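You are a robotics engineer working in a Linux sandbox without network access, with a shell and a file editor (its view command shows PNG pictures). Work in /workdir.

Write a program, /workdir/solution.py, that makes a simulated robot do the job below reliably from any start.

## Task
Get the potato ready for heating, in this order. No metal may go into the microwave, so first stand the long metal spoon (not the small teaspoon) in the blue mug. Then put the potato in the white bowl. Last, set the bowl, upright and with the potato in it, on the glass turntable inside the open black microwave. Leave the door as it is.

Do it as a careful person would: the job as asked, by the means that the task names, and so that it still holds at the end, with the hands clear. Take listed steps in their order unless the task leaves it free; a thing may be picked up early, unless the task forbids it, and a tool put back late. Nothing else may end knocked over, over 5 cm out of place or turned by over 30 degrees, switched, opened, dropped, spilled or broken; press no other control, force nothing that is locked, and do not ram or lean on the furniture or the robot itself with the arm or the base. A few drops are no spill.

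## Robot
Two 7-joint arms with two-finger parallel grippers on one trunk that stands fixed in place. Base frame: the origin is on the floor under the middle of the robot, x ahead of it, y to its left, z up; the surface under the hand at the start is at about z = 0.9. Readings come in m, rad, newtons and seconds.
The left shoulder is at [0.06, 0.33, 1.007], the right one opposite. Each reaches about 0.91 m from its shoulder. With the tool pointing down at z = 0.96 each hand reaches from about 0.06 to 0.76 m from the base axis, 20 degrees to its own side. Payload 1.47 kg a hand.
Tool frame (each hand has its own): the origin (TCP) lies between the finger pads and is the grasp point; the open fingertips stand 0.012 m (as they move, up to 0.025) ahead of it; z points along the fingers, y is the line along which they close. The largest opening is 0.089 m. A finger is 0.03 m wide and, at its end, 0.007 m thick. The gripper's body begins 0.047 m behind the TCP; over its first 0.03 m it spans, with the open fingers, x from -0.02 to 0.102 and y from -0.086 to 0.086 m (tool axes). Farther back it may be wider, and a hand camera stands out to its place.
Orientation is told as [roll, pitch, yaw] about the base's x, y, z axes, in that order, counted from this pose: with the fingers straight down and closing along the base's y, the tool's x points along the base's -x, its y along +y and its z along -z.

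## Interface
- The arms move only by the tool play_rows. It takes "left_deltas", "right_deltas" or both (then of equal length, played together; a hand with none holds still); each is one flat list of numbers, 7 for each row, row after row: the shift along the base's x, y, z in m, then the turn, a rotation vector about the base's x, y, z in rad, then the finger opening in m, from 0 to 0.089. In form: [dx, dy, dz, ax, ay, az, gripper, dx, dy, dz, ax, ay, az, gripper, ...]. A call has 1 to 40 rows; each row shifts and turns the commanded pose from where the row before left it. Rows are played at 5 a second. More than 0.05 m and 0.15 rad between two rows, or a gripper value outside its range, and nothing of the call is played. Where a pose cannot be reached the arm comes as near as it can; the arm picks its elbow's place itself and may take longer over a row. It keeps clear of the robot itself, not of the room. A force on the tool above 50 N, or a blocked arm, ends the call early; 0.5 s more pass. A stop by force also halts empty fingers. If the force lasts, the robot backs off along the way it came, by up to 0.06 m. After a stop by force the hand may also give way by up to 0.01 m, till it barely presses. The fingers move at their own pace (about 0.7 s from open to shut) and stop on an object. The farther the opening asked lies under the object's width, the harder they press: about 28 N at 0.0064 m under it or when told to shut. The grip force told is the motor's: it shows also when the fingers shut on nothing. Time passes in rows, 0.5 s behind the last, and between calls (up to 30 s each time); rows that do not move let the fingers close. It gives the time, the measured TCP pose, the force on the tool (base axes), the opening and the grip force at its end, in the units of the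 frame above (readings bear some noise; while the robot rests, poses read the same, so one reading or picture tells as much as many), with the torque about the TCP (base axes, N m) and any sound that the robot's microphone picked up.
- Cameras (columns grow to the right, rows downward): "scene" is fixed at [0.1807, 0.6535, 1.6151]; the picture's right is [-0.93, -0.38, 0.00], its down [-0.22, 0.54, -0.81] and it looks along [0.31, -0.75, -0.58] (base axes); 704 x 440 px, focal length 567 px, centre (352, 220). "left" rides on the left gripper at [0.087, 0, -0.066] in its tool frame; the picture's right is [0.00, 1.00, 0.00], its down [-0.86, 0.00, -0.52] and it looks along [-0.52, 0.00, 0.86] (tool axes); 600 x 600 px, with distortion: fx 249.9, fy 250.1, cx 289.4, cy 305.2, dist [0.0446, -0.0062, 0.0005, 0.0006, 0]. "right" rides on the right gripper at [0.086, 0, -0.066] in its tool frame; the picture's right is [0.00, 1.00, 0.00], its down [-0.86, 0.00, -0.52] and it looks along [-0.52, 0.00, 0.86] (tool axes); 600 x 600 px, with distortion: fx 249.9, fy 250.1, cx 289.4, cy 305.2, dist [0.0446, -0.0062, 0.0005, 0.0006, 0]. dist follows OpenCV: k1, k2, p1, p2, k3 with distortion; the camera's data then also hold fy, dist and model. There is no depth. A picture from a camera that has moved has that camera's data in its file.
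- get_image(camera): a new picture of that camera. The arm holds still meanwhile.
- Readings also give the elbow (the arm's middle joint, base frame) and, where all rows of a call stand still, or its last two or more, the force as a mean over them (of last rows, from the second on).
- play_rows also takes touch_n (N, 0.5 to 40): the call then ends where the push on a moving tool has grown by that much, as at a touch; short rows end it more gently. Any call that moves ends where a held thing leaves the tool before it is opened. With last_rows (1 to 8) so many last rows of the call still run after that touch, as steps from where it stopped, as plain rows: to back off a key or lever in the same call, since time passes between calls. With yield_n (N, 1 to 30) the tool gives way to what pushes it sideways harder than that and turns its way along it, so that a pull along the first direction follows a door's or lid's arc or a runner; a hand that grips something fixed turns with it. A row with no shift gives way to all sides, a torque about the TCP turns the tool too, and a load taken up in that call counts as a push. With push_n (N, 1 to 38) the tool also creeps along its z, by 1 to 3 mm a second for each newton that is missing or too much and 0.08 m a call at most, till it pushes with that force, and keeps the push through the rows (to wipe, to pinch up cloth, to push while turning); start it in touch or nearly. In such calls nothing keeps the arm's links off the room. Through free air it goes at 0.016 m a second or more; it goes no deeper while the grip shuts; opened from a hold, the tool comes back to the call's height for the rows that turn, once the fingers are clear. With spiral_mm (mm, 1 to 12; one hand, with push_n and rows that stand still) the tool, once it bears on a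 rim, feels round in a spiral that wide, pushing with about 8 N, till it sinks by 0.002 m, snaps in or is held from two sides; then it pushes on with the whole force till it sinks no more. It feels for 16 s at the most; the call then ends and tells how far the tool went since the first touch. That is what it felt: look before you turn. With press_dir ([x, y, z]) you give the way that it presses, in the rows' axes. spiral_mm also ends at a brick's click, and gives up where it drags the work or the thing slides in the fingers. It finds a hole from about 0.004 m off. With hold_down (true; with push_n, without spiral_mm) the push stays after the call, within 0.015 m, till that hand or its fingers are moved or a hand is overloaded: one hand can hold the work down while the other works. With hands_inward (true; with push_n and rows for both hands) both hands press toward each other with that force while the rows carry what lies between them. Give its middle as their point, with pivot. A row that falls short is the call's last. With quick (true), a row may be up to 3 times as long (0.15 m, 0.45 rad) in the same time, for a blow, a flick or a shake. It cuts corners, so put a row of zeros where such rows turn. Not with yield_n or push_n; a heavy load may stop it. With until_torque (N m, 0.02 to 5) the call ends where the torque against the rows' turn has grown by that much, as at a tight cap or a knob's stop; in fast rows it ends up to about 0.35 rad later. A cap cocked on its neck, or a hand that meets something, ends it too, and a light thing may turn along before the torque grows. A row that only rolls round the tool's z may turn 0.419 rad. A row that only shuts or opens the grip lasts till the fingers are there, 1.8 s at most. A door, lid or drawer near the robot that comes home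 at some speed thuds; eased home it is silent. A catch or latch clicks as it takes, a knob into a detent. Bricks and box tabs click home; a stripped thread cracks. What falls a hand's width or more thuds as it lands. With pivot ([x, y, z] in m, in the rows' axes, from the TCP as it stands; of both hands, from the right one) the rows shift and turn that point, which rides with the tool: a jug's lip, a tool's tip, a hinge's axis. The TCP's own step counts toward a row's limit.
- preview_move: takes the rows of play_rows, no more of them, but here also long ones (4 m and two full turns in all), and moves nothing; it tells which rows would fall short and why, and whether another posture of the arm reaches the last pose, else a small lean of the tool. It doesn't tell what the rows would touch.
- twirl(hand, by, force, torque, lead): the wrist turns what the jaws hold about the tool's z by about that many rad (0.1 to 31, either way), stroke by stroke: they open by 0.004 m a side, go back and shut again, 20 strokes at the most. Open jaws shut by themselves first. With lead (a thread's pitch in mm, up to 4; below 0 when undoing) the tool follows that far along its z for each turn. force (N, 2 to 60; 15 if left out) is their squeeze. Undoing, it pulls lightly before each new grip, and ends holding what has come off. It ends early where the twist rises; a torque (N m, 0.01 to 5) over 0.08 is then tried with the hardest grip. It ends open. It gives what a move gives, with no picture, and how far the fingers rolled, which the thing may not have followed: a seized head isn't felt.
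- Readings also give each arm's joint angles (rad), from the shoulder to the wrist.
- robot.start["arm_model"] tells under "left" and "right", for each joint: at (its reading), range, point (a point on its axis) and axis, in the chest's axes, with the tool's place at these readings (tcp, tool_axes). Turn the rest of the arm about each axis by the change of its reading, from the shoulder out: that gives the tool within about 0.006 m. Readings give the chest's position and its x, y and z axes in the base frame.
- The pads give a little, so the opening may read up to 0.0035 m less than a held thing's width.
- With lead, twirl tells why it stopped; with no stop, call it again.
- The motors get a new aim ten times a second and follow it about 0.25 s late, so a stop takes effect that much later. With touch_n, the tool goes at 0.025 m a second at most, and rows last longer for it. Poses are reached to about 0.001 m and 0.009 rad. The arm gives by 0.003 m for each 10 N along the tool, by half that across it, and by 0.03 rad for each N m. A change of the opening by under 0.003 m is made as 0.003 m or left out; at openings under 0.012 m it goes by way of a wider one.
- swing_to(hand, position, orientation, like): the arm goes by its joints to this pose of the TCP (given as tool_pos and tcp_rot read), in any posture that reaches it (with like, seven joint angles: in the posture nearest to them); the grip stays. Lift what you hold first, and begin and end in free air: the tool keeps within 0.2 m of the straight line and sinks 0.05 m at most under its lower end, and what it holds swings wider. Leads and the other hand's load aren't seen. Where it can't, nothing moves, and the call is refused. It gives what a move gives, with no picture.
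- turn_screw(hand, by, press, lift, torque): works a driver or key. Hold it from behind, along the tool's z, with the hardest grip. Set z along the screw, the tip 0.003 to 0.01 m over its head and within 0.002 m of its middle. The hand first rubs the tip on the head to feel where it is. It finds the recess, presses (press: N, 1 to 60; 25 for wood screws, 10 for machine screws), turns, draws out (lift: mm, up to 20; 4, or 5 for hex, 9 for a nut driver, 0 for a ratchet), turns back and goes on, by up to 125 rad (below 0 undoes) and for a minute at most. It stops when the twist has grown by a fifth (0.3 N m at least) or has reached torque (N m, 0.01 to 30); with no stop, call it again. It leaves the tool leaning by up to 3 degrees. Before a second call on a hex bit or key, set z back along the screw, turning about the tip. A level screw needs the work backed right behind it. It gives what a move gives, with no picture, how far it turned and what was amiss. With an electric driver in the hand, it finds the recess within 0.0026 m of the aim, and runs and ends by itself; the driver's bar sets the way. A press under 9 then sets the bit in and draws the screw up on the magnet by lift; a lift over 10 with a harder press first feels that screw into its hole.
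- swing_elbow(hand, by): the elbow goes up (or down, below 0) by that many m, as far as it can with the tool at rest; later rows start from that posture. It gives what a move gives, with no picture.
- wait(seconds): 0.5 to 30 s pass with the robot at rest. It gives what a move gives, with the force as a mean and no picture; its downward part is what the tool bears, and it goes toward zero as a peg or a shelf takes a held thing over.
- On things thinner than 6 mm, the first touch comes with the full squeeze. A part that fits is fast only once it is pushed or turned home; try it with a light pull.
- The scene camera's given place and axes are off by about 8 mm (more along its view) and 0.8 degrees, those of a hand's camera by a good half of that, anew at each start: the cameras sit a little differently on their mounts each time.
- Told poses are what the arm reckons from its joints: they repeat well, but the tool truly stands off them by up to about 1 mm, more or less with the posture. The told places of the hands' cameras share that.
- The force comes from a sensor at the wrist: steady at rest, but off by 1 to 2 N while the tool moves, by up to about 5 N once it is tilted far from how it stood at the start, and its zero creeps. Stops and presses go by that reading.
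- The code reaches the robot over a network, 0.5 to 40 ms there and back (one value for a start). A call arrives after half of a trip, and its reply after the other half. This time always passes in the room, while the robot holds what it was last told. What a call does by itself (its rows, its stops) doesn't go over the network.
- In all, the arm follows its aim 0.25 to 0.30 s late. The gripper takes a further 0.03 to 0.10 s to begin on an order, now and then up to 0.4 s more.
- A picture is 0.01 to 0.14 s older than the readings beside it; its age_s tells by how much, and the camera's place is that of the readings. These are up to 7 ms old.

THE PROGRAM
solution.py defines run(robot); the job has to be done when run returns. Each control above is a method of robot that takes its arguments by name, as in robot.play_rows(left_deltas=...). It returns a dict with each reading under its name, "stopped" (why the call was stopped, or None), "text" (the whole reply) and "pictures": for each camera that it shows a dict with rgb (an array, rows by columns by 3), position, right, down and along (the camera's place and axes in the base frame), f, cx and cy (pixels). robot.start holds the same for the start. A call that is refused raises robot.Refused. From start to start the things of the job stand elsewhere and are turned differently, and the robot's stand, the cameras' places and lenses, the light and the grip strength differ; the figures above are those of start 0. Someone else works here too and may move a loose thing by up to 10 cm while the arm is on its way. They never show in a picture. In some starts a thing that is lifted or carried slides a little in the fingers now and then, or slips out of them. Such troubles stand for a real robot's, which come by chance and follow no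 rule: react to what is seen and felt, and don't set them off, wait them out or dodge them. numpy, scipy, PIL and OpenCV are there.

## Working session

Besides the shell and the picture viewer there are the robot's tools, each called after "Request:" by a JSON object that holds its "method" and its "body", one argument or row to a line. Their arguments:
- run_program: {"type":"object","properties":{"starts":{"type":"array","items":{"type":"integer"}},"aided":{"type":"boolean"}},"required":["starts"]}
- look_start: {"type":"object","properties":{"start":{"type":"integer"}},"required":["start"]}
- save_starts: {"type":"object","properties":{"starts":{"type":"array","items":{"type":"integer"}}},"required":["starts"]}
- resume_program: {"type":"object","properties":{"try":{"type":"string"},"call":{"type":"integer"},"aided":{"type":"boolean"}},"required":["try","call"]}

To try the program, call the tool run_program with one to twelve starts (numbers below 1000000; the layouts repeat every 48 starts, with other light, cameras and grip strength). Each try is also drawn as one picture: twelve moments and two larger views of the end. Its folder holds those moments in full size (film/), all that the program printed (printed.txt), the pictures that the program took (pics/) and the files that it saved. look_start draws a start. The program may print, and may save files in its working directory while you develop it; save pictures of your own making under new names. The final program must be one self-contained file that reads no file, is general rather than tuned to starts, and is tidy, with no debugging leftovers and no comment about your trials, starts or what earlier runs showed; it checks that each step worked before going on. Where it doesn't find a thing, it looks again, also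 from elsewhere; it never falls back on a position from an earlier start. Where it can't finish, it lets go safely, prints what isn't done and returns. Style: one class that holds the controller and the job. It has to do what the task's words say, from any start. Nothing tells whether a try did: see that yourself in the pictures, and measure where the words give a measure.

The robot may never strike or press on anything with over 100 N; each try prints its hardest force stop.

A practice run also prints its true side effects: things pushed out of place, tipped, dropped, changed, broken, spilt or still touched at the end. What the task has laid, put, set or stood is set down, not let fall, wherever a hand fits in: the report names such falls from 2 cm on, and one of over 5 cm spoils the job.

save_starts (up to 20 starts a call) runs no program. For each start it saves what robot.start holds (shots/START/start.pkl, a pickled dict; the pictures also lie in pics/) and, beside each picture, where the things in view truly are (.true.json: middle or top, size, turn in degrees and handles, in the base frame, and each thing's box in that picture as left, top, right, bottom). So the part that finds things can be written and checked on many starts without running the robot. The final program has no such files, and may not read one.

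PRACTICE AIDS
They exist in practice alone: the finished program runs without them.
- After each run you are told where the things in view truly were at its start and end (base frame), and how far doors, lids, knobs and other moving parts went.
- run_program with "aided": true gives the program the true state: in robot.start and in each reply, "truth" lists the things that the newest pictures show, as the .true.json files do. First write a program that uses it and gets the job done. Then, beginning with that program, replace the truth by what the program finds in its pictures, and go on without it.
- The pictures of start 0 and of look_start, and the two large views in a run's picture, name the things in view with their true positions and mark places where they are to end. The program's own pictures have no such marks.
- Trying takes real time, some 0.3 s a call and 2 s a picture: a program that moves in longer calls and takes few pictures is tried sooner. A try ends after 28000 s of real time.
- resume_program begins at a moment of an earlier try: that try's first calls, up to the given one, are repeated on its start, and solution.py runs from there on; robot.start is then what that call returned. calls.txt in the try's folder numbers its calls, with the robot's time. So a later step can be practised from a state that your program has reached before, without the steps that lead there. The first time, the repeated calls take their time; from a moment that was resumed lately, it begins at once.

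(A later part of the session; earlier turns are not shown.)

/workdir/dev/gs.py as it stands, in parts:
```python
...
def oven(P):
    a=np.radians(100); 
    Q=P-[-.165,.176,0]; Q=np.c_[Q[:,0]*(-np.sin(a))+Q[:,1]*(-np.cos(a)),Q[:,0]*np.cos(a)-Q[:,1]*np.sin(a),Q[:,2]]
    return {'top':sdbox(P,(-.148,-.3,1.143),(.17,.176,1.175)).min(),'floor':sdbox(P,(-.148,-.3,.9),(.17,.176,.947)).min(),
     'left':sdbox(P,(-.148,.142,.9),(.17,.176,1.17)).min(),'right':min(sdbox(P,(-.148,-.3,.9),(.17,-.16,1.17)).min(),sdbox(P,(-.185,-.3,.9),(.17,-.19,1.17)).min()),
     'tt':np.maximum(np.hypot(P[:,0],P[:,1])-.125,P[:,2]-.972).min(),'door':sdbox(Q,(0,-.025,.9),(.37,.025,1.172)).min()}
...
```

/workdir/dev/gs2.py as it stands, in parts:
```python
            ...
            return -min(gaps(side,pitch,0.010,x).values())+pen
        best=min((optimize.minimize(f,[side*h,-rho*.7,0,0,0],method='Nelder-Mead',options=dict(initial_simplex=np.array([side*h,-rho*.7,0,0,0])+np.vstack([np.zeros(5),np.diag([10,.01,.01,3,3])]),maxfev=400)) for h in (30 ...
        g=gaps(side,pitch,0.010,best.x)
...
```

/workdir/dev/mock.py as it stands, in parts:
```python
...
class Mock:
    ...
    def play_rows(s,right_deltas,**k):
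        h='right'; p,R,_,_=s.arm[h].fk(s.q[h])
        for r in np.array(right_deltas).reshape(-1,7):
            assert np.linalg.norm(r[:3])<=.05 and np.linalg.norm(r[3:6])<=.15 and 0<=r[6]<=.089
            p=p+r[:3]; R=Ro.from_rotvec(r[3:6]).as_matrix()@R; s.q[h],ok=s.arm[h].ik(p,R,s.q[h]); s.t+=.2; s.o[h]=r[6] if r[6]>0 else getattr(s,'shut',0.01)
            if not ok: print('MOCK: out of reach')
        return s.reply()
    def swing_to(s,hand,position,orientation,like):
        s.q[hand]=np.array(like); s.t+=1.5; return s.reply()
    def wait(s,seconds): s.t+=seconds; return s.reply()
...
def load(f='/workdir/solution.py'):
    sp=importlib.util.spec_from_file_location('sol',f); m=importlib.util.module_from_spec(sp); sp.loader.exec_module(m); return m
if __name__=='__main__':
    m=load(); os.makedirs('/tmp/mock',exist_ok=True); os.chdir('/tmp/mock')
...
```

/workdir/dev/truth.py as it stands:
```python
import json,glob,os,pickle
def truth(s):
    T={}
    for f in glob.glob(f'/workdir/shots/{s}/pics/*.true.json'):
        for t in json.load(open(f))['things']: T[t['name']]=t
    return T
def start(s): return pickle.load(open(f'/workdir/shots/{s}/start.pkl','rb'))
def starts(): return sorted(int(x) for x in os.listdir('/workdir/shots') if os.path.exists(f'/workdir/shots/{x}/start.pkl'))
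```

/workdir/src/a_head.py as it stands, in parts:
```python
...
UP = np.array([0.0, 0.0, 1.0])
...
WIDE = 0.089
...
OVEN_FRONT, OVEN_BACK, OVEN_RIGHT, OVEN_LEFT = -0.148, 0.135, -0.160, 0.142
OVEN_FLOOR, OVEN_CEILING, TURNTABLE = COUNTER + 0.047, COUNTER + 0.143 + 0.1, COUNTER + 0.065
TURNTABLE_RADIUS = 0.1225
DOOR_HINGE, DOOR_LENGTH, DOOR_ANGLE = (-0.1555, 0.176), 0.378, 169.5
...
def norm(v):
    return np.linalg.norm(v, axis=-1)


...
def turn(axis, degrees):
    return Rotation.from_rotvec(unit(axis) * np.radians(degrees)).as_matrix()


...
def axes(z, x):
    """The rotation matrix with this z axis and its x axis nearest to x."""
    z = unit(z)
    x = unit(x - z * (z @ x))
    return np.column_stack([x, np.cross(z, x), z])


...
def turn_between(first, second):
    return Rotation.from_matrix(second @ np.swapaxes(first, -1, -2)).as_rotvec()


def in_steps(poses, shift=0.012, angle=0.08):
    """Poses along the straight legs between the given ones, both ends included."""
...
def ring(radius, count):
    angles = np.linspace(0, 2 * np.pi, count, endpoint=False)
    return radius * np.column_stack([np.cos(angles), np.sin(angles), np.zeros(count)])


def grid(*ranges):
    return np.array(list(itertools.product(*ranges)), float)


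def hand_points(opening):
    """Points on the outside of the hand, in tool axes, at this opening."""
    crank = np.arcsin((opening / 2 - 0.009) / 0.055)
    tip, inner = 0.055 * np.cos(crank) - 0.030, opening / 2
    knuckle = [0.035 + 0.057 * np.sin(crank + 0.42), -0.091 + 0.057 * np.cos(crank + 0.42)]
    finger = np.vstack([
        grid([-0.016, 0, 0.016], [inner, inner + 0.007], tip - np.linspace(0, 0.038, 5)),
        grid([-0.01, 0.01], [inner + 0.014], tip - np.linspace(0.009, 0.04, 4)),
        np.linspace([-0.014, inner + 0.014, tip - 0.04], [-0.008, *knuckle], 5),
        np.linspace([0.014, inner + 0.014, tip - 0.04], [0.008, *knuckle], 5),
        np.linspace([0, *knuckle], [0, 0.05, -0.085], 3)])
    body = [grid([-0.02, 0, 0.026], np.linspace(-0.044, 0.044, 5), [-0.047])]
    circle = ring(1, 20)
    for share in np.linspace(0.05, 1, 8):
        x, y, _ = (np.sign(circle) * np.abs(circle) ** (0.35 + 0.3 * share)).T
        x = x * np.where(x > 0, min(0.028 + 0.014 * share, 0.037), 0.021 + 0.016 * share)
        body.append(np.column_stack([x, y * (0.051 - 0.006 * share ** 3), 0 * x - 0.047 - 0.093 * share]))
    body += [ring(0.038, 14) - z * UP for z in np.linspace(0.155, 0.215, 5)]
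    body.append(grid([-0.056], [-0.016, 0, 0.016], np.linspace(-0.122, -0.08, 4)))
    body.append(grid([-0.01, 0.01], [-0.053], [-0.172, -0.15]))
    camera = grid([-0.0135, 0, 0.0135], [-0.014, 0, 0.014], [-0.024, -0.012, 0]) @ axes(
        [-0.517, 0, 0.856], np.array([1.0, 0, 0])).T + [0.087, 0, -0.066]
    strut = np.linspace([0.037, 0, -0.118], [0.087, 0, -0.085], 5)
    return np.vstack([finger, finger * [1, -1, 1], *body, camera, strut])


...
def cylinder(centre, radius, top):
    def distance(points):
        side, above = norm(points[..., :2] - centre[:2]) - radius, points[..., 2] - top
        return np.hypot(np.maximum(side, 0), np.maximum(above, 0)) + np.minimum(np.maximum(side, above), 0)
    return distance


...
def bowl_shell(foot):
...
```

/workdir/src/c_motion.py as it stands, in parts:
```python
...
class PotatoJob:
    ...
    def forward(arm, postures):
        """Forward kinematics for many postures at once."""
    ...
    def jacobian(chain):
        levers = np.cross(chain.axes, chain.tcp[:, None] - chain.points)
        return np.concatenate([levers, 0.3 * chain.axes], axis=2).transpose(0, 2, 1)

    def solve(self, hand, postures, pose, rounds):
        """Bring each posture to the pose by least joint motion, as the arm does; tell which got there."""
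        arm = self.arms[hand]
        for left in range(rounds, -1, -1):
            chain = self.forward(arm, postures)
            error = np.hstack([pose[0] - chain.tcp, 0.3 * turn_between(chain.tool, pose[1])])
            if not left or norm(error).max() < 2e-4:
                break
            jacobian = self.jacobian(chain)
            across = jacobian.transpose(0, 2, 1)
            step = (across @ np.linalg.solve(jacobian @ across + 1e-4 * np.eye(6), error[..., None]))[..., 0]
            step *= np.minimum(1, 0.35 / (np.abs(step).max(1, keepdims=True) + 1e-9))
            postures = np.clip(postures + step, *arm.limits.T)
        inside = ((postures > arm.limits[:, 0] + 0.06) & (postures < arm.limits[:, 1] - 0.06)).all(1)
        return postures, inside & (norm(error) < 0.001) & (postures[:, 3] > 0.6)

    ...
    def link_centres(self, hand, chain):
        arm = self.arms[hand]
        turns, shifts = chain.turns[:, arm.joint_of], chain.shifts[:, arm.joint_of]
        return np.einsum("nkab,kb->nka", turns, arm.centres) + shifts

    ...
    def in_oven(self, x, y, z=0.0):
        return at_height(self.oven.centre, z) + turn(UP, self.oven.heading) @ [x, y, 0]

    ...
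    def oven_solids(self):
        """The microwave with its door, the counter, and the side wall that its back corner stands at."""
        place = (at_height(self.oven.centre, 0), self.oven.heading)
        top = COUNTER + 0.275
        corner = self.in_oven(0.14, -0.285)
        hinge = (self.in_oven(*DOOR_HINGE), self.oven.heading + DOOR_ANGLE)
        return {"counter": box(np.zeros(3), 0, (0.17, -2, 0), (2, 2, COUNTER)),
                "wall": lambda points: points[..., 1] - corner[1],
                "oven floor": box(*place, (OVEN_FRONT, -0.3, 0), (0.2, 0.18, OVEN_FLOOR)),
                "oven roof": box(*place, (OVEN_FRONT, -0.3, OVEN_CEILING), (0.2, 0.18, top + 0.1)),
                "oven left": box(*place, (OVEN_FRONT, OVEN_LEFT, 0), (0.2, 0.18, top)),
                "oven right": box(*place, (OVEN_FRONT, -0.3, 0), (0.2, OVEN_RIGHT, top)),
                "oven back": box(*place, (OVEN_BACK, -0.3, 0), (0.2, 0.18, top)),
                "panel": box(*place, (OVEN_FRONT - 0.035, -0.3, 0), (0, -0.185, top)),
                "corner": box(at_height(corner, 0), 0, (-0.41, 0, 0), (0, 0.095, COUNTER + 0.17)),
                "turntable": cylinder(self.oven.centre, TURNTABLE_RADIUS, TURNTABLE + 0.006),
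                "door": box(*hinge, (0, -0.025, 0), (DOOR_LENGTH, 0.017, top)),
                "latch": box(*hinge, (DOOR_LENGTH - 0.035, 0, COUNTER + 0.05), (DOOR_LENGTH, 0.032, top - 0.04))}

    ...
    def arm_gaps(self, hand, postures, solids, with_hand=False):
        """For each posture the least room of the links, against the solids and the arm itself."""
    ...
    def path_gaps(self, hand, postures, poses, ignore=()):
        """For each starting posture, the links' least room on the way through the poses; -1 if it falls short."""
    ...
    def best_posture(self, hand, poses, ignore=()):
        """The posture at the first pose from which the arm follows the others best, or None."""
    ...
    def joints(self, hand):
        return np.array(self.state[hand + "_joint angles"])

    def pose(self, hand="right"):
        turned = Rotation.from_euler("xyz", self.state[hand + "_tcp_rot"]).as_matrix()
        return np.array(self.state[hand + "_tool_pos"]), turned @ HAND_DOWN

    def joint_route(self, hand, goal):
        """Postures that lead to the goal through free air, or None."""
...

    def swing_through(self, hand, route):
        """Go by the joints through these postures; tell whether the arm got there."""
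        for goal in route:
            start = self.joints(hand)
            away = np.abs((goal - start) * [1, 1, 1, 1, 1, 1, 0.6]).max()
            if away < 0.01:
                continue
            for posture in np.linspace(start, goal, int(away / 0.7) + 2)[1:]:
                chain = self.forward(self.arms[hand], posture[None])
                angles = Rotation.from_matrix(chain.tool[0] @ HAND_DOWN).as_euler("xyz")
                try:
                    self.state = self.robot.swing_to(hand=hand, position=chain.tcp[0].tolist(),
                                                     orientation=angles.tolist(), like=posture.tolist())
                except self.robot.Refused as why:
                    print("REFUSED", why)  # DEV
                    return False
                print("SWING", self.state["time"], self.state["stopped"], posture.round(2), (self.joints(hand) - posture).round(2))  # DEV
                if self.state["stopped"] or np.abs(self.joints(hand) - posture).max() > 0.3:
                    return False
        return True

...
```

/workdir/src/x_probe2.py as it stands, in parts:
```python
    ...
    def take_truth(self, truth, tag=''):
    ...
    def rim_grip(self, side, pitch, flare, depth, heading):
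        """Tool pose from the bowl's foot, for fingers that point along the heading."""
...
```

```bash
cd /workdir/runs/010_start0; cut -c1-200 printed.txt | tail -n +10 | sed 's/  */ /g'
```

```text
null 1.2 None [ 0.74 -0.26 -0.17 1.4 -0.05 2. -2.59] [-0.02 0. 0.01 -0. 0. 0. -0.01] [ 0.353 -0.17 1.269] [0.05] []
null 1.1 None [ 0.38 -0.26 0.09 1.4 0.02 1.99 -2.67] [ 0.02 0. -0.01 0. -0. 0. 0. ] [ 0.353 -0.17 1.269] [0.05] []
null 1.1 None [ 0.03 -0.27 0.34 1.4 0.1 2. -2.75] [ 0.04 0. -0.03 -0. -0.01 0. 0.01] [ 0.353 -0.17 1.269] [0.05] []
null 1.1 None [-0.33 -0.33 0.57 1.39 0.19 2.02 -2.85] [ 0.07 0.01 -0.04 0. -0.02 -0. 0.02] [ 0.353 -0.17 1.269] [0.05] []
null 1.1 None [-0.69 -0.42 0.74 1.38 0.32 2.06 -2.98] [ 0.11 0.04 -0.04 0. -0.04 -0.02 0.04] [ 0.353 -0.17 1.269] [0.05] []
null 0.9 None [-0.92 -0.52 0.8 1.37 0.43 2.11 -3.05] [ 0.17 0.07 -0.04 0.01 -0.08 -0.04 0.09] [ 0.353 -0.17 1.269] [0.05] []
null 0.8 None [-0.95 -0.54 0.81 1.37 0.45 2.12 -3.05] [ 0.2 0.09 -0.04 0.01 -0.1 -0.05 0.11] [ 0.353 -0.17 1.269] [0.05] []
null 0.7 None [-0.96 -0.54 0.81 1.37 0.45 2.12 -3.05] [ 0.2 0.09 -0.04 0.01 -0.1 -0.05 0.1 ] [ 0.353 -0.17 1.269] [0.05] []
0.3 1.1 None [-0.75 -0.15 0.53 1.68 0.22 2.02 -2.73] [ 0. 0. -0.01 -0. 0. 0. 0. ] [ 0.389 -0.338 1.135] [0.05] []
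0.3 1.0 None [-0.88 -0.16 0.82 1.96 0.37 2.05 -2.87] [ 0.08 0.02 -0.07 0. -0.01 -0.01 0.01] [ 0.326 -0.251 1.056] [0.05] []
0.3 1.3 None [-0.53 -0.44 0.77 1.94 0.07 2.13 -2.62] [ 0.09 0.03 -0.06 0. -0.01 -0.01 0.04] [ 0.269 -0.238 1.108] [0.05] []
0.3 1.1 None [-0.22 -0.28 0.92 1.72 0.28 1.91 -2.88] [ 0.09 0.03 -0.06 -0. -0.03 -0.01 0.03] [ 0.26 -0.041 1.123] [0.05] []
0.3 1.0 None [ 0.02 -0.03 0.72 1.53 0.34 2.1 -2.55] [-0.02 -0. 0.02 -0. 0. -0. 0. ] [ 0.253 -0.039 1.157] [0.05] []
0.3 1.1 None [-0.22 -0.04 0.98 1.49 0.4 1.8 -2.44] [ 0.25 0.02 -0.23 -0.01 -0.02 0. 0.01] [0.292 0.038 1.178] [0.05] []
0.3 1.9 None [-0.17 -0.08 0.45 1.33 0.33 1.56 -2.35] [-0.02 0. 0.02 -0. -0. 0. 0. ] [ 0.494 -0.11 1.283] [0.05] []
0.3 1.8 None [-0.29 0.1 0.6 1.27 0.63 1.67 -2.09] [ 0.11 -0.02 -0.13 0.01 0.02 0. -0.01] [ 0.483 -0.052 1.262] [0.05] []
0.3 1.9 None [-0.27 0.11 0.29 1.58 0.5 1.53 -2.36] [-0.03 0. 0.04 -0. -0. 0.01 0.01] [ 0.552 -0.21 1.11 ] [0.05] []
0.3 1.9 None [-0.11 0.32 0.51 1.65 0.79 1.67 -2.35] [-0.01 0. 0.01 0. -0. 0. -0. ] [0.428 0.004 1.068] [0.05] []
0.3 1.8 None [-0.12 0.03 0.52 1.94 0.66 1.82 -2.39] [-0.01 0. 0.01 -0. -0. 0. 0. ] [ 0.31 -0.053 1.048] [0.05] []
0.3 1.3 None [-0.24 0.01 0.24 1.72 0.71 1.73 -2.16] [-0.08 0.01 0.08 -0.01 -0. 0. 0. ] [ 0.47 -0.164 1.127] [0.05] []
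0.3 1.2 None [-0.23 0.32 0.51 1.79 0.53 1.97 -2.36] [-0. 0. 0. -0. -0. 0. 0.] [ 0.354 -0.117 1.016] [0.032] []
0.3 1.1 None [ 0.04 0.02 0.28 1.7 0.27 2.03 -2.51] [-0.03 0. 0.03 -0. 0. 0. 0.01] [ 0.351 -0.161 1.089] [0.05] []
0.3 1.1 None [-0.14 -0.12 0.05 1.85 0.37 2.11 -2.8 ] [-0.04 0. 0.04 -0.01 0. 0. -0. ] [ 0.338 -0.264 1.102] [0.05] []
0.3 1.8 None [ 0.08 -0.01 0.21 1.64 0.07 1.84 -2.52] [-0.09 -0. 0.08 0. 0. -0. -0. ] [ 0.429 -0.201 1.1 ] [0.05] []
0.3 1.2 None [ 0.03 0.03 0.29 1.59 0.12 2.13 -2.55] [-0.02 -0. 0.01 0. 0. -0. -0. ] [ 0.361 -0.2 1.116] [0.05] []
0.3 1.1 None [ 0.24 -0.28 0.23 1.64 0.2 1.96 -2.62] [ 0.03 -0. -0.02 0. -0.01 -0. 0.01] [ 0.319 -0.132 1.193] [0.05] []
0.3 1.1 None [ 0.56 -0.18 0.27 1.35 -0.1 1.77 -2.85] [ 0.01 -0. -0.01 0. 0. 0. 0. ] [ 0.348 -0.037 1.283] [0.05] []
0.3 1.8 None [ 0.27 -0.34 0.31 1.57 -0.27 1.61 -2.62] [-0. -0. 0. -0. 0. 0. -0.] [ 0.413 -0.15 1.283] [0.05] []
0.3 1.8 None [ 0.47 -0.64 0.56 1.84 -0.52 1.72 -2.87] [ 0. 0.01 0. -0. -0. 0.01 0. ] [ 0.268 -0.118 1.286] [0.036] []
0.3 1.9 None [ 0.2 -0.64 0.59 1.81 -0.48 1.42 -2.57] [ 0.01 -0. -0. -0. -0. 0. 0. ] [ 0.341 -0.104 1.322] [0.05] []
0.3 1.2 None [ 0.04 -0.34 0.6 1.67 -0.72 1.41 -2.66] [-0. 0. 0. -0.01 0. 0. -0. ] [ 0.47 -0.16 1.319] [0.05] []
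0.3 1.2 None [ 0.12 -0.34 0.3 1.88 -1.01 1.63 -2.46] [ 0.01 -0.01 -0.01 0. -0. -0. -0. ] [ 0.465 -0.36 1.274] [0.05] []
0.3 1.8 None [ 0.43 -0.23 0.05 1.84 -1.05 1.72 -2.55] [-0.03 -0. 0.02 0. 0.01 -0. 0. ] [ 0.483 -0.358 1.243] [0.05] []
0.6 1.4 None [ 0.18 -0.18 -0.05 1.65 -0.45 1.3 -2.4 ] [ 0.01 0. -0.01 -0. -0. 0.01 0. ] [ 0.558 -0.363 1.234] [0.05] []
0.6 1.6 None [ 0.01 -0.09 0.5 2.15 0.13 1.9 -2.28] [ 0.03 0. -0.03 -0. -0. 0. 0.01] [ 0.251 -0.186 0.987] [0.044] []
0.6 1.4 None [ 0.04 -0.65 -0.01 2.18 0.56 1.82 -2.87] [ 0.05 -0.01 -0.03 0.01 -0.01 -0.02 0.02] [ 0.28 -0.186 1.147] [0.05] []
0.6 1.5 None [-0.2 -0.18 0.46 1.6 -0.05 1.59 -2.32] [ 0.05 0.01 -0.04 -0.01 -0.01 0.01 0.01] [ 0.483 -0.22 1.189] [0.05] []
0.6 1.4 None [ 0.24 -0.22 0.12 2.19 -0.2 1.23 -2.41] [ 0. -0. -0. 0. -0. -0. 0.] [ 0.445 -0.232 0.993] [0.035] []
0.6 1.6 None [-0.36 -0.69 0.52 2.33 -0.57 1.48 -2.89] [ 0.06 0.02 -0.04 -0. -0.03 0.02 0.03] [ 0.355 -0.411 1.129] [0.05] []
0.6 1.4 None [ 0.3 -0.91 0.44 2.48 -0.37 1.15 -2.75] [ 0.05 0.01 -0.02 -0. -0.04 0.01 0.03] [ 0.344 -0.185 1.127] [0.05] []
0.6 1.4 None [ 0.4 -0.7 -0.07 2.01 0.19 1.57 -2.3 ] [ 0.02 -0. -0.01 0. -0.01 -0.01 0.01] [ 0.327 -0.195 1.215] [0.036] []
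0.6 1.4 None [ 0.2 -0.26 -0.19 1.58 -0.42 1.74 -2.62] [ 0.01 -0. -0.01 -0. 0. 0. -0.01] [ 0.441 -0.443 1.238] [0.047] []
0.6 1.4 None [ 0.5 -0.27 0.04 2.18 -0.78 1.61 -2.93] [-0.05 -0. 0.05 0. 0.01 -0.01 -0.01] [ 0.429 -0.316 1.077] [0.05] []
0.6 1.5 None [ 0.98 0.09 -0.52 1.6 -0.76 1.69 -2.81] [-0.03 -0. 0.04 0. -0. -0. 0.01] [ 0.537 -0.281 1.153] [0.05] []
0.6 1.5 None [ 1.44 -0.1 -0.66 1.59 -0.16 1.23 -2.74] [-0.06 0.01 0.05 -0. 0. -0. -0. ] [0.473 0.011 1.205] [0.05] []
0.6 1.4 None [ 1.57 0.19 -1.16 1.71 -0.22 1.02 -2.14] [-0.07 -0.03 0.09 0. -0.04 0. 0.03] [ 0.598 -0.118 1.097] [0.05] []
0.6 1.6 None [ 2.01 -0.44 -1.31 1.91 -0.49 1.15 -2.29] [-0.01 0.02 0. 0. 0.02 -0.01 -0.01] [ 0.512 -0.09 1.057] [0.034] []
0.6 1.4 None [ 1.6 -0.01 -1.23 1.4 0.13 1.03 -2.33] [-0.1 0. 0.09 -0. 0.01 0. 0. ] [ 0.606 -0.095 1.301] [0.05] []
0.6 2.2 None [ 0.91 0.09 -0.97 1.99 0.17 1.21 -1.99] [-0.04 -0.01 0.05 -0. -0.01 0. 0.01] [ 0.517 -0.328 0.956] [0.038] []
0.6 2.3 None [ 1.3 -0.41 -0.44 1.86 0.63 0.75 -2.58] [-0.01 0. 0.01 -0. 0.01 0. -0. ] [0.373 0.081 1.336] [0.044] []
0.6 2.2 None [ 0.69 -0.02 -0.05 1.61 0.46 1.01 -2.45] [ 0.05 -0. -0.04 0. -0.01 -0. 0.01] [0.485 0.077 1.218] [0.048] []
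0.6 1.5 None [ 0.32 -0.03 -0.26 1.32 0.12 1.61 -2.23] [ 0.09 -0.01 -0.09 0.01 -0. -0.01 0. ] [ 0.541 -0.271 1.253] [0.05] []
0.6 1.5 None [ 0.36 0.07 0.19 1.6 -0.45 1.16 -1.62] [ 0. 0.01 -0. -0.01 0. 0.01 0. ] [ 0.594 -0.108 1.147] [0.05] []
0.6 1.5 None [-0.07 0. 0.78 1.77 -0.44 1.13 -1.08] [ 0.53 -0. -0.52 0. -0. -0. 0. ] [ 0.523 -0.039 1.104] [0.033] []
0.6 2.1 None [ 0.02 -0.36 0.26 1.36 0.06 1.72 -0.77] [ 0.03 0. -0.01 0. -0.01 -0. 0.01] [ 0.4 -0.186 1.345] [0.05] []
0.6 2.2 None [-0.18 -0.28 0.85 1.58 -0.09 2.04 -1.15] [-0.01 -0. 0. -0. 0. -0. -0. ] [ 0.307 -0.124 1.184] [0.05] []
0.6 1.4 None [ 0.42 -0.33 0.34 1.24 -0.21 2.2 -1.35] [ 0. -0. 0. 0. -0. -0. -0.] [ 0.265 -0.164 1.332] [0.05] []
0.6 1.5 None [-0.15 0.02 0.94 0.9 0.04 2.33 -0.94] [ 0.15 -0. -0.16 -0. 0.01 0. -0. ] [ 0.286 -0.09 1.318] [0.05] []
SWING 93.4 None [ 0.16 -0.29 0.31 1.55 -0.02 1.94 -1.94] [-0.01 -0.01 0. 0. 0. -0. -0.01]
SWING 95.2 None [ 0.33 -0.6 -0.16 2.19 -0.09 1.55 -2.94] [ 0.02 -0. -0.01 -0. -0.01 0. 0.01]
 95.2 look x True: stop=None p=[0.3602, -0.2996, 1.0999] F=[0.1, 0.5, 0.2] M=[-0.08, 0.02, 0.0] o=0.0887 g=0.0 q=[0.349, -0.6, -0.169, 2.189, -0.096, 1.546, -2.93] []
collide 1.4 None [ 0.33 -0.58 -0.22 2.71 -0.14 1.01 -2.92] [ 0.02 -0. -0.01 -0. -0.01 0. 0.01] [ 0.35 -0.3 0.915] [0.003] []
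collide 0.8 None [ 0.34 -0.57 -0.24 2.73 -0.15 0.98 -2.91] [ 0. -0.01 0. -0.01 -0. 0.02 0. ] [ 0.35 -0.3 0.907] [-0.005] []
```

```bash
cd /workdir/dev; cat > t2.py <<'EOF'
from mock import *
import re
m=load(); J=m.PotatoJob(Mock(0)); J.take_truth(J.robot.T)
H=m.hand_points(0.016)
for l in open('/workdir/runs/008_start0/printed.txt'):
    g=re.match(r'\((\d+), (\d+), ([-\d.]+)\) (UP|DOWN) \[(.*?)\]',l)
    if not g or g[4]=='UP': continue
    h,pitch,dx=map(float,g.groups()[:3]); p=np.array(g[5].split(),float)
    _,r,_=J.rim_grip(1,pitch,19,.01,-16+h); P=H@r.T+p
    o=np.argsort(P[:,2])[:60]; rad=np.hypot(*(P[:,:2]-J.oven.centre[:2]).T)
    fing=[i for i in o if H[i,0]<.03][:4]; cam=[i for i in o if H[i,0]>.03][:2]
    print(h,pitch,dx,'finger',[(round(rad[i],3),round(P[i,2],4)) for i in fing],'cam',[(round(rad[i],3),round(P[i,2],4)) for i in cam])
import pickle,glob
for f in sorted(glob.glob('/workdir/runs/008_start0/p*.pkl'))[:3]:
    for t in pickle.load(open(f,'rb'))['reply']['truth']:
        if 'turnt' in t['name'] or 'cavity' in t['name']: print(t)
EOF
python3 t2.py | sed 's/np.float64//g' | cut -c1-330
```

```text
      truth  spoon ([0.475, -0.014, 0.959], -81.0, 33) [0.9, 1.018]
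      truth  mug ([0.269, 0.11, 0.947], 8.0, 0) [0.9, 0.995]
      truth  potato ([0.332, -0.047, 0.926], -166.0, 0) [0.9, 0.953]
      truth  cereal bowl ([0.48, -0.07, 0.934], -90.0, 0) [0.9, 0.968]
30.0 30.0 -0.07 finger [((0.108), (0.9648)), ((0.113), (0.9648)), ((0.133), (0.9648)), ((0.127), (0.9648))] cam [((0.225), (0.9305)), ((0.231), (0.9305))]
30.0 30.0 -0.03 finger [((0.074), (0.9648)), ((0.08), (0.9648)), ((0.102), (0.9648)), ((0.096), (0.9648))] cam [((0.185), (0.9305)), ((0.192), (0.9305))]
30.0 30.0 0.0 finger [((0.054), (0.9764)), ((0.061), (0.9764)), ((0.084), (0.9764)), ((0.077), (0.9764))] cam [((0.157), (0.9421)), ((0.163), (0.9421))]
30.0 38.0 -0.02 finger [((0.068), (0.9646)), ((0.075), (0.9646)), ((0.09), (0.9646)), ((0.096), (0.9646))] cam [((0.164), (0.9464)), ((0.158), (0.9464))]
30.0 38.0 -0.04 finger [((0.085), (0.9647)), ((0.091), (0.9647)), ((0.105), (0.9647)), ((0.111), (0.9647))] cam [((0.183), (0.9465)), ((0.177), (0.9465))]
30.0 38.0 -0.06 finger [((0.103), (0.9716)), ((0.109), (0.9716)), ((0.122), (0.9716)), ((0.128), (0.9716))] cam [((0.203), (0.9534)), ((0.197), (0.9534))]
20.0 38.0 -0.03 finger [((0.073), (0.9648)), ((0.079), (0.9648)), ((0.094), (0.9648)), ((0.1), (0.9648))] cam [((0.173), (0.9466)), ((0.167), (0.9466))]
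40.0 38.0 -0.03 finger [((0.078), (0.9647)), ((0.085), (0.9647)), ((0.1), (0.9647)), ((0.106), (0.9647))] cam [((0.173), (0.9465)), ((0.166), (0.9465))]
30.0 24.0 -0.03 finger [((0.094), (0.9644)), ((0.072), (0.9644)), ((0.101), (0.9644)), ((0.079), (0.9644))] cam [((0.185), (0.917)), ((0.172), (0.917))]
{'name': 'microwave cavity', 'top': [0.873, -0.23, 0.965], 'size': [0.216, 0.216], 'yaw': -106.0}
{'name': 'microwave cavity', 'top': [0.873, -0.23, 0.965], 'size': [0.216, 0.216], 'yaw': -106.0}
{'name': 'glass turntable dish', 'centre': [0.873, -0.23, 0.964], 'size': [0.25, 0.25, 0.016], 'yaw': -106.0, 'tilt': 0, 'foot_top_z': [0.956, 0.972]}
{'name': 'turntable carrier', 'centre': [0.873, -0.23, 0.954], 'moves': 'turns', 'axis': [0.0, 0.0, 1.0], 'pivot': [0.873, -0.23, 0.948], 'now': -0.0, 'shut_open': [0.0, 360.0]}
{'name': 'microwave cavity', 'top': [0.873, -0.23, 0.965], 'size': [0.216, 0.216], 'yaw': -106.0}
{'name': 'glass turntable dish', 'centre': [0.873, -0.23, 0.964], 'size': [0.25, 0.25, 0.016], 'yaw': -106.0, 'tilt': 0, 'foot_top_z': [0.956, 0.972]}
{'name': 'turntable carrier', 'centre': [0.873, -0.23, 0.954], 'moves': 'turns', 'axis': [0.0, 0.0, 1.0], 'pivot': [0.873, -0.23, 0.948], 'now': -0.3, 'shut_open': [0.0, 360.0]}
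```

```bash
cd /workdir/src; python3 - <<'EOF'
s=open('c_motion.py').read()
i=s.index('    def swing_through(self, hand, route):')
s=s[:i]+'''    def travel(self, hand, route):
        """Go through these postures, the tool by rows and the elbow by swings with the tool at rest."""
        route = [self.joints(hand)] + list(route)
        line = np.vstack([np.linspace(a, b, int(np.abs(b - a).max() / 0.1) + 2)[1:] for a, b in zip(route, route[1:])])
        chain = self.forward(self.arms[hand], line)
        posture, poses = route[0], []
        for index, goal in enumerate(line):
            poses.append((chain.tcp[index], chain.tool[index]))
            posture = self.solve(hand, posture[None], poses[-1], 4)[0][0]
            if self.astray(hand, posture, goal) > 1 or index == len(line) - 1:
                if not self.follow(poses, 0.24, hand):
                    return False
                if self.astray(hand, self.joints(hand), goal) > 0.5:
                    self.set_elbow(hand, goal)
                posture, poses = self.joints(hand), []
                if self.astray(hand, posture, goal) > 1.5:
                    return False
        return True

    def astray(self, hand, posture, goal):
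        """How far two postures differ; 1 is as much as a planned way has room for."""
        centres = self.link_centres(hand, self.forward(self.arms[hand], np.array([posture, goal])))
        return max(norm(centres[0] - centres[1]).max() / 0.018, np.abs(posture - goal).max() / 0.4)

    def set_elbow(self, hand, posture):
        try:
            self.take(self.robot.swing_to(hand=hand, position=self.state[hand + "_tool_pos"],
                                          orientation=self.state[hand + "_tcp_rot"], like=posture.tolist()))
        except self.robot.Refused:
            pass

    def go_to(self, poses, ignore=(), hand="right"):
        """Bring the hand through free air to the first pose, in a posture that can follow the others."""
        for _ in range(3):
            goal = self.best_posture(hand, poses, ignore)
            route = None if goal is None else self.joint_route(hand, goal)
            if route is None:
                return False
            if self.travel(hand, route):
                return True
            if self.state["stopped"]:
                return False
        return False

    def free_the_elbow(self, poses, ignore=()):
        """See that the right arm can follow the poses, if need be by turning its elbow with the tool at rest."""
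        here, solids = self.pose(), self.solids("right", ignore)
        postures = self.joints("right")[None]
        as_it_is = self.path_gaps("right", postures, [here] + poses, ignore)[0]
        if as_it_is > 0.012:
            return True
        walks = []
        for sign in (1, -1):
            walk, way = [postures[0]], None
            for _ in range(24):
                idle = np.linalg.svd(self.jacobian(self.forward(self.arms["right"], walk[-1][None]))[0])[2][-1]
                way = idle * (sign if way is None else np.sign(idle @ way))
                following, reached = self.solve("right", (walk[-1] + 0.15 * way)[None], here, 4)
                if not reached[0] or self.arm_gaps("right", following, solids)[0] < 0.008:
                    break
                walk.append(following[0])
            walks += [walk[1:end + 1] for end in range(1, len(walk))]
        if walks:
            room = self.path_gaps("right", np.array([walk[-1] for walk in walks]), [here] + poses, ignore)
            best = np.argmax(np.minimum(room, 0.03) - 0.0005 * np.array([len(walk) for walk in walks]))
            if room[best] > max(as_it_is, 0.006):
                for posture in walks[best][::-3][::-1]:
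                    self.set_elbow("right", posture)
                as_it_is = self.path_gaps("right", self.joints("right")[None], [here] + poses, ignore)[0]
        return as_it_is > 0.004

    def take(self, reply):
        self.state = reply

    def play(self, hand, rows, **options):
        self.take(self.robot.play_rows(**{hand + "_deltas": np.ravel(rows).tolist()}, **options))
        return not self.state["stopped"]

    def follow(self, poses, speed=0.12, hand="right", **options):
        """Move the hand along straight legs through the poses; tell whether nothing stopped it."""
        steps = in_steps([self.pose(hand)] + list(poses), speed / 5, min(0.14, 1.2 * speed))
        rows = [[*(q - p), *turn_between(r, s), self.opening[hand]] for (p, r), (q, s) in zip(steps, steps[1:])]
        return all(self.play(hand, rows[first:first + 40], **options) for first in range(0, len(rows), 40))

    def set_fingers(self, opening, rows=2):
        """Bring the right fingers to this opening, over so many rows; give the opening that they reach."""
        begin = min(self.state["right_opening"], WIDE)
        self.opening["right"] = opening
        self.play("right", [[0] * 6 + [max(0.0, value)] for value in np.linspace(begin, opening, rows)[1:]]
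                  + [[0] * 6 + [opening]] * 2)
        return self.state["right_opening"]

    def weight(self):
        """The downward force on the right hand, at rest."""
        self.take(self.robot.wait(seconds=0.6))
        return -self.state["right_force"][2]
'''
s=s.replace("inside = ((postures > arm.limits[:, 0] + 0.06) & (postures < arm.limits[:, 1] - 0.06)).all(1)","inside = ((postures > arm.limits[:, 0] + 0.12) & (postures < arm.limits[:, 1] - 0.12)).all(1)")
s=s.replace("OVEN_CEILING), (0.2","OVEN_CEILING), (0.2")
s=s.replace('''"turntable": cylinder(self.oven.centre, TURNTABLE_RADIUS, TURNTABLE + 0.006),''','''"turntable": cylinder(self.oven.centre, TURNTABLE_RADIUS, TURNTABLE + 0.007),''')
open('c_motion.py','w').write(s)
s=open('a_head.py').read()
s=s.replace("COUNTER + 0.143 + 0.1","COUNTER + 0.243").replace("TURNTABLE_RADIUS = 0.1225","TURNTABLE_RADIUS = 0.125")
s=s.replace("grid([-0.056], [-0.016, 0, 0.016], np.linspace(-0.122, -0.08, 4))","grid([-0.048], [-0.016, 0, 0.016], np.linspace(-0.12, -0.08, 5))")
open('a_head.py','w').write(s)
EOF
cd ../dev; python3 -c "
from truth import *
import numpy as np
print(np.array(start(0)['arm_model']['right']['range']))"
```

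```text
[[-3.05433  3.05433]
 [-2.02458  2.05949]
 [-3.05433  3.05433]
 [-0.05236  3.15905]
 [-3.05433  3.05433]
 [-1.65806  3.10669]
 [-3.05433  3.05433]]
```

```bash
cd /workdir/src; cat a_head.py c_motion.py x_dev1.py > ../solution.py; cd ../dev; cat > gs3.py <<'EOF'
from mock import *
m=load(); from scipy import optimize
J=m.PotatoJob(Mock(0)); J.take_truth(J.robot.T)
S=J.oven_solids(); UP=m.UP
S['turntable']=m.cylinder(J.oven.centre,0.125,0.965)
S['lip']=lambda P: np.hypot(np.hypot(*(P[...,:2]-J.oven.centre[:2]).T).T-0.122,P[...,2]-0.968)-0.004
S={k:S[k] for k in('oven floor','oven roof','oven left','oven right','turntable','lip','door','panel','counter')}
def rim(side,heading,pitch=38,along=0.001,out=0.068,up=0.0615,flare=19):
    wall=m.turn([1,0,0],-side*flare)@UP
    z=np.cos(np.radians(pitch))*np.array([1.,0,0])-np.sin(np.radians(pitch))*wall
    t=m.turn(UP,heading)
    return t@np.array([along,side*out,up]), t@m.axes(z,-UP)
def dense(o):
    H=m.hand_points(o); 
    return np.vstack([H,m.grid(np.linspace(-.02,.026,6),np.linspace(-.044,.044,12),[-.047]),m.grid([.028],np.linspace(-.044,.044,12),[-.052,-.06,-.07])]+[m.ring(0.04,14)-z*UP for z in (0.22,0.24,0.26)])
def report(side,h,dx,way,o=0.034,show=True):
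    foot=J.in_oven(dx,0,0.965); H=dense(o); shell=m.bowl_shell(foot)
    poses=[rim(side,-16+side*h,*w) for w in way]; poses=[(p+foot,r) for p,r in poses]
    st=m.in_steps(poses,0.004,0.04); P=np.array([H@r.T+p for p,r in st])
    g={k:s(P).min(1) for k,s in S.items()}; g['bowl']=shell(P).min(1)
    fing=(H[:,2]>-0.04); g['finger']=shell(P[:,fing]).min(1)
    if show:
        for k in g:
            if g[k].min()<0.02: print('  ',k,(g[k][::2]*1000).round().astype(int))
    return g
if __name__=='__main__':
  for side,h in ((1,40),(-1,35)):
    def way(x): return [(38,.001,.068,.0635)]+[(w[0]*1000,w[1],w[2],w[3]) for w in x.reshape(-1,4)]+[(x[-4]*1000,x[-3]-0.10,x[-2],x[-1])]
    def f(x):
        g=report(side,h,-0.015,way(x),show=False)
        return np.mean([np.exp(-v/0.003).mean() for v in g.values()])+np.mean([np.exp(-v/0.003).max() for v in g.values()])*0.1
    x0=np.array([[.026,-.004,.072,.076],[.014,-.012,.078,.095]]).ravel()
    o=optimize.minimize(f,x0,method='Nelder-Mead',options=dict(initial_simplex=x0+np.vstack([np.zeros(8),0.005*np.eye(8)]),maxfev=700))
    print(side,h,np.round(way(o.x),3)); report(side,h,-0.015,way(o.x))
EOF
time python3 gs3.py | grep -v truth
```

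```text
1 40 [[ 3.8000e+01  1.0000e-03  6.8000e-02  6.4000e-02]
 [ 2.4592e+01 -8.0000e-03  6.8000e-02  8.2000e-02]
 [ 8.3200e+00 -1.6000e-02  8.4000e-02  1.0500e-01]
 [ 8.3200e+00 -1.1600e-01  8.4000e-02  1.0500e-01]]
   oven roof [-2  4  5  5  6  6 10 11 12 13 14 15 18 22 27 32 37 43 47 48 50]
   turntable [28 25 22 19 18 17 16 16 19 23 28 34 40 46 52 59 65 72 79 86 86]
   lip [25 22 19 15 14 13 11 11 15 20 25 31 37 44 50 57 64 70 77 79 79]
   bowl [ 1  3  6  8 10 13 14 18 18 18 18 17 17 17 18 19 22 26 31 36 42]
   finger [ 6  7  8  9 11 13 14 18 18 18 18 17 17 17 18 19 22 26 31 36 42]
-1 35 [[ 3.8000e+01  1.0000e-03  6.8000e-02  6.4000e-02]
 [ 2.4551e+01 -5.0000e-03  6.6000e-02  8.1000e-02]
 [ 8.2420e+00 -1.9000e-02  8.5000e-02  1.0600e-01]
 [ 8.2420e+00 -1.1900e-01  8.5000e-02  1.0600e-01]]
   oven roof [-1  4  5  5  5  6  9 11 12 13 14 15 19 24 29 35 41 46 47 49 52]
   turntable [28 24 20 17 17 17 17 18 20 24 29 34 40 46 53 59 66 72 79 86 87]
   lip [25 21 17 12 12 12 13 13 15 20 26 32 38 44 51 57 64 71 78 80 80]
   bowl [ 1  3  5  8 10 13 13 16 19 19 18 18 18 18 19 20 23 27 31 37 42]
   finger [ 6  8  8  8 11 13 13 16 19 19 18 18 18 18 19 20 23 27 31 37 42]
real	0m15.932s
user	0m15.163s
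sys	0m0.809s
```

```bash
cd /workdir/dev; cat > t3.py <<'EOF'
from gs3 import *
import re
H=dense(0.016); 
H=np.vstack([H]+[m.ring(0.038,24)-z*UP for z in np.arange(0.14,0.22,0.002)])
box=H[:,0]<-0.045
for l in open('/workdir/runs/008_start0/printed.txt'):
    g=re.match(r'\((\d+), (\d+), ([-\d.]+)\) (UP|DOWN) \[(.*?)\]',l)
    if not g or g[4]!='UP': continue
    h,pitch,dx=map(float,g.groups()[:3]); p=np.array(g[5].split(),float)
    _,r,_=J.rim_grip(1,pitch,19,.01,-16+h); d=S['oven roof'](H@r.T+p)
    print(h,pitch,dx,'box %.4f rest %.4f'%(d[box].min(),d[~box].min()),H[~box][d[~box].argmin()].round(3))
for side in (1,):
  for h in (30,40,50,60):
    for dx in (-0.015,-0.02,-0.025,-0.03):
      out=[]
      for pitch in (38,35):
        p,r=rim(side,-16+h,pitch,up=0.0635); d=S['oven roof'](H@r.T+p+J.in_oven(dx,0,0.965)); out.append('box %.4f rest %.4f'%(d[box].min(),d[~box].min()))
      print(h,dx,out)
EOF
python3 t3.py | grep -v truth
```

```text
30.0 30.0 -0.07 box 0.0046 rest -0.0038 [-0.023 -0.032 -0.064]
30.0 30.0 -0.03 box -0.0005 rest 0.0089 [-0.034 -0.023 -0.127]
30.0 30.0 0.0 box -0.0005 rest -0.0046 [-0.037 -0.01  -0.15 ]
30.0 38.0 -0.02 box -0.0015 rest -0.0032 [-0.036 -0.021 -0.14 ]
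30.0 38.0 -0.04 box -0.0014 rest 0.0075 [-0.034 -0.023 -0.127]
30.0 38.0 -0.06 box 0.0020 rest 0.0130 [-0.029 -0.036 -0.115]
20.0 38.0 -0.03 box -0.0010 rest 0.0024 [-0.032 -0.032 -0.14 ]
40.0 38.0 -0.03 box -0.0010 rest -0.0011 [-0.036 -0.021 -0.14 ]
30.0 24.0 -0.03 box 0.0010 rest 0.0124 [-0.034 -0.023 -0.127]
30 -0.015 ['box 0.0056 rest -0.0038', 'box 0.0091 rest 0.0012']
30 -0.02 ['box 0.0056 rest -0.0015', 'box 0.0091 rest 0.0040']
30 -0.025 ['box 0.0056 rest 0.0008', 'box 0.0091 rest 0.0067']
30 -0.03 ['box 0.0056 rest 0.0035', 'box 0.0091 rest 0.0089']
40 -0.015 ['box 0.0056 rest -0.0027', 'box 0.0091 rest 0.0018']
40 -0.02 ['box 0.0056 rest -0.0003', 'box 0.0091 rest 0.0048']
40 -0.025 ['box 0.0056 rest 0.0020', 'box 0.0091 rest 0.0077']
40 -0.03 ['box 0.0056 rest 0.0039', 'box 0.0091 rest 0.0089']
50 -0.015 ['box 0.0056 rest -0.0039', 'box 0.0091 rest 0.0001']
50 -0.02 ['box 0.0056 rest -0.0015', 'box 0.0091 rest 0.0030']
50 -0.025 ['box 0.0056 rest 0.0009', 'box 0.0091 rest 0.0063']
50 -0.03 ['box 0.0056 rest 0.0039', 'box 0.0091 rest 0.0085']
60 -0.015 ['box 0.0056 rest -0.0077', 'box 0.0091 rest -0.0043']
60 -0.02 ['box 0.0056 rest -0.0054', 'box 0.0091 rest -0.0020']
60 -0.025 ['box 0.0056 rest -0.0030', 'box 0.0091 rest 0.0007']
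60 -0.03 ['box 0.0056 rest -0.0003', 'box 0.0091 rest 0.0041']
```

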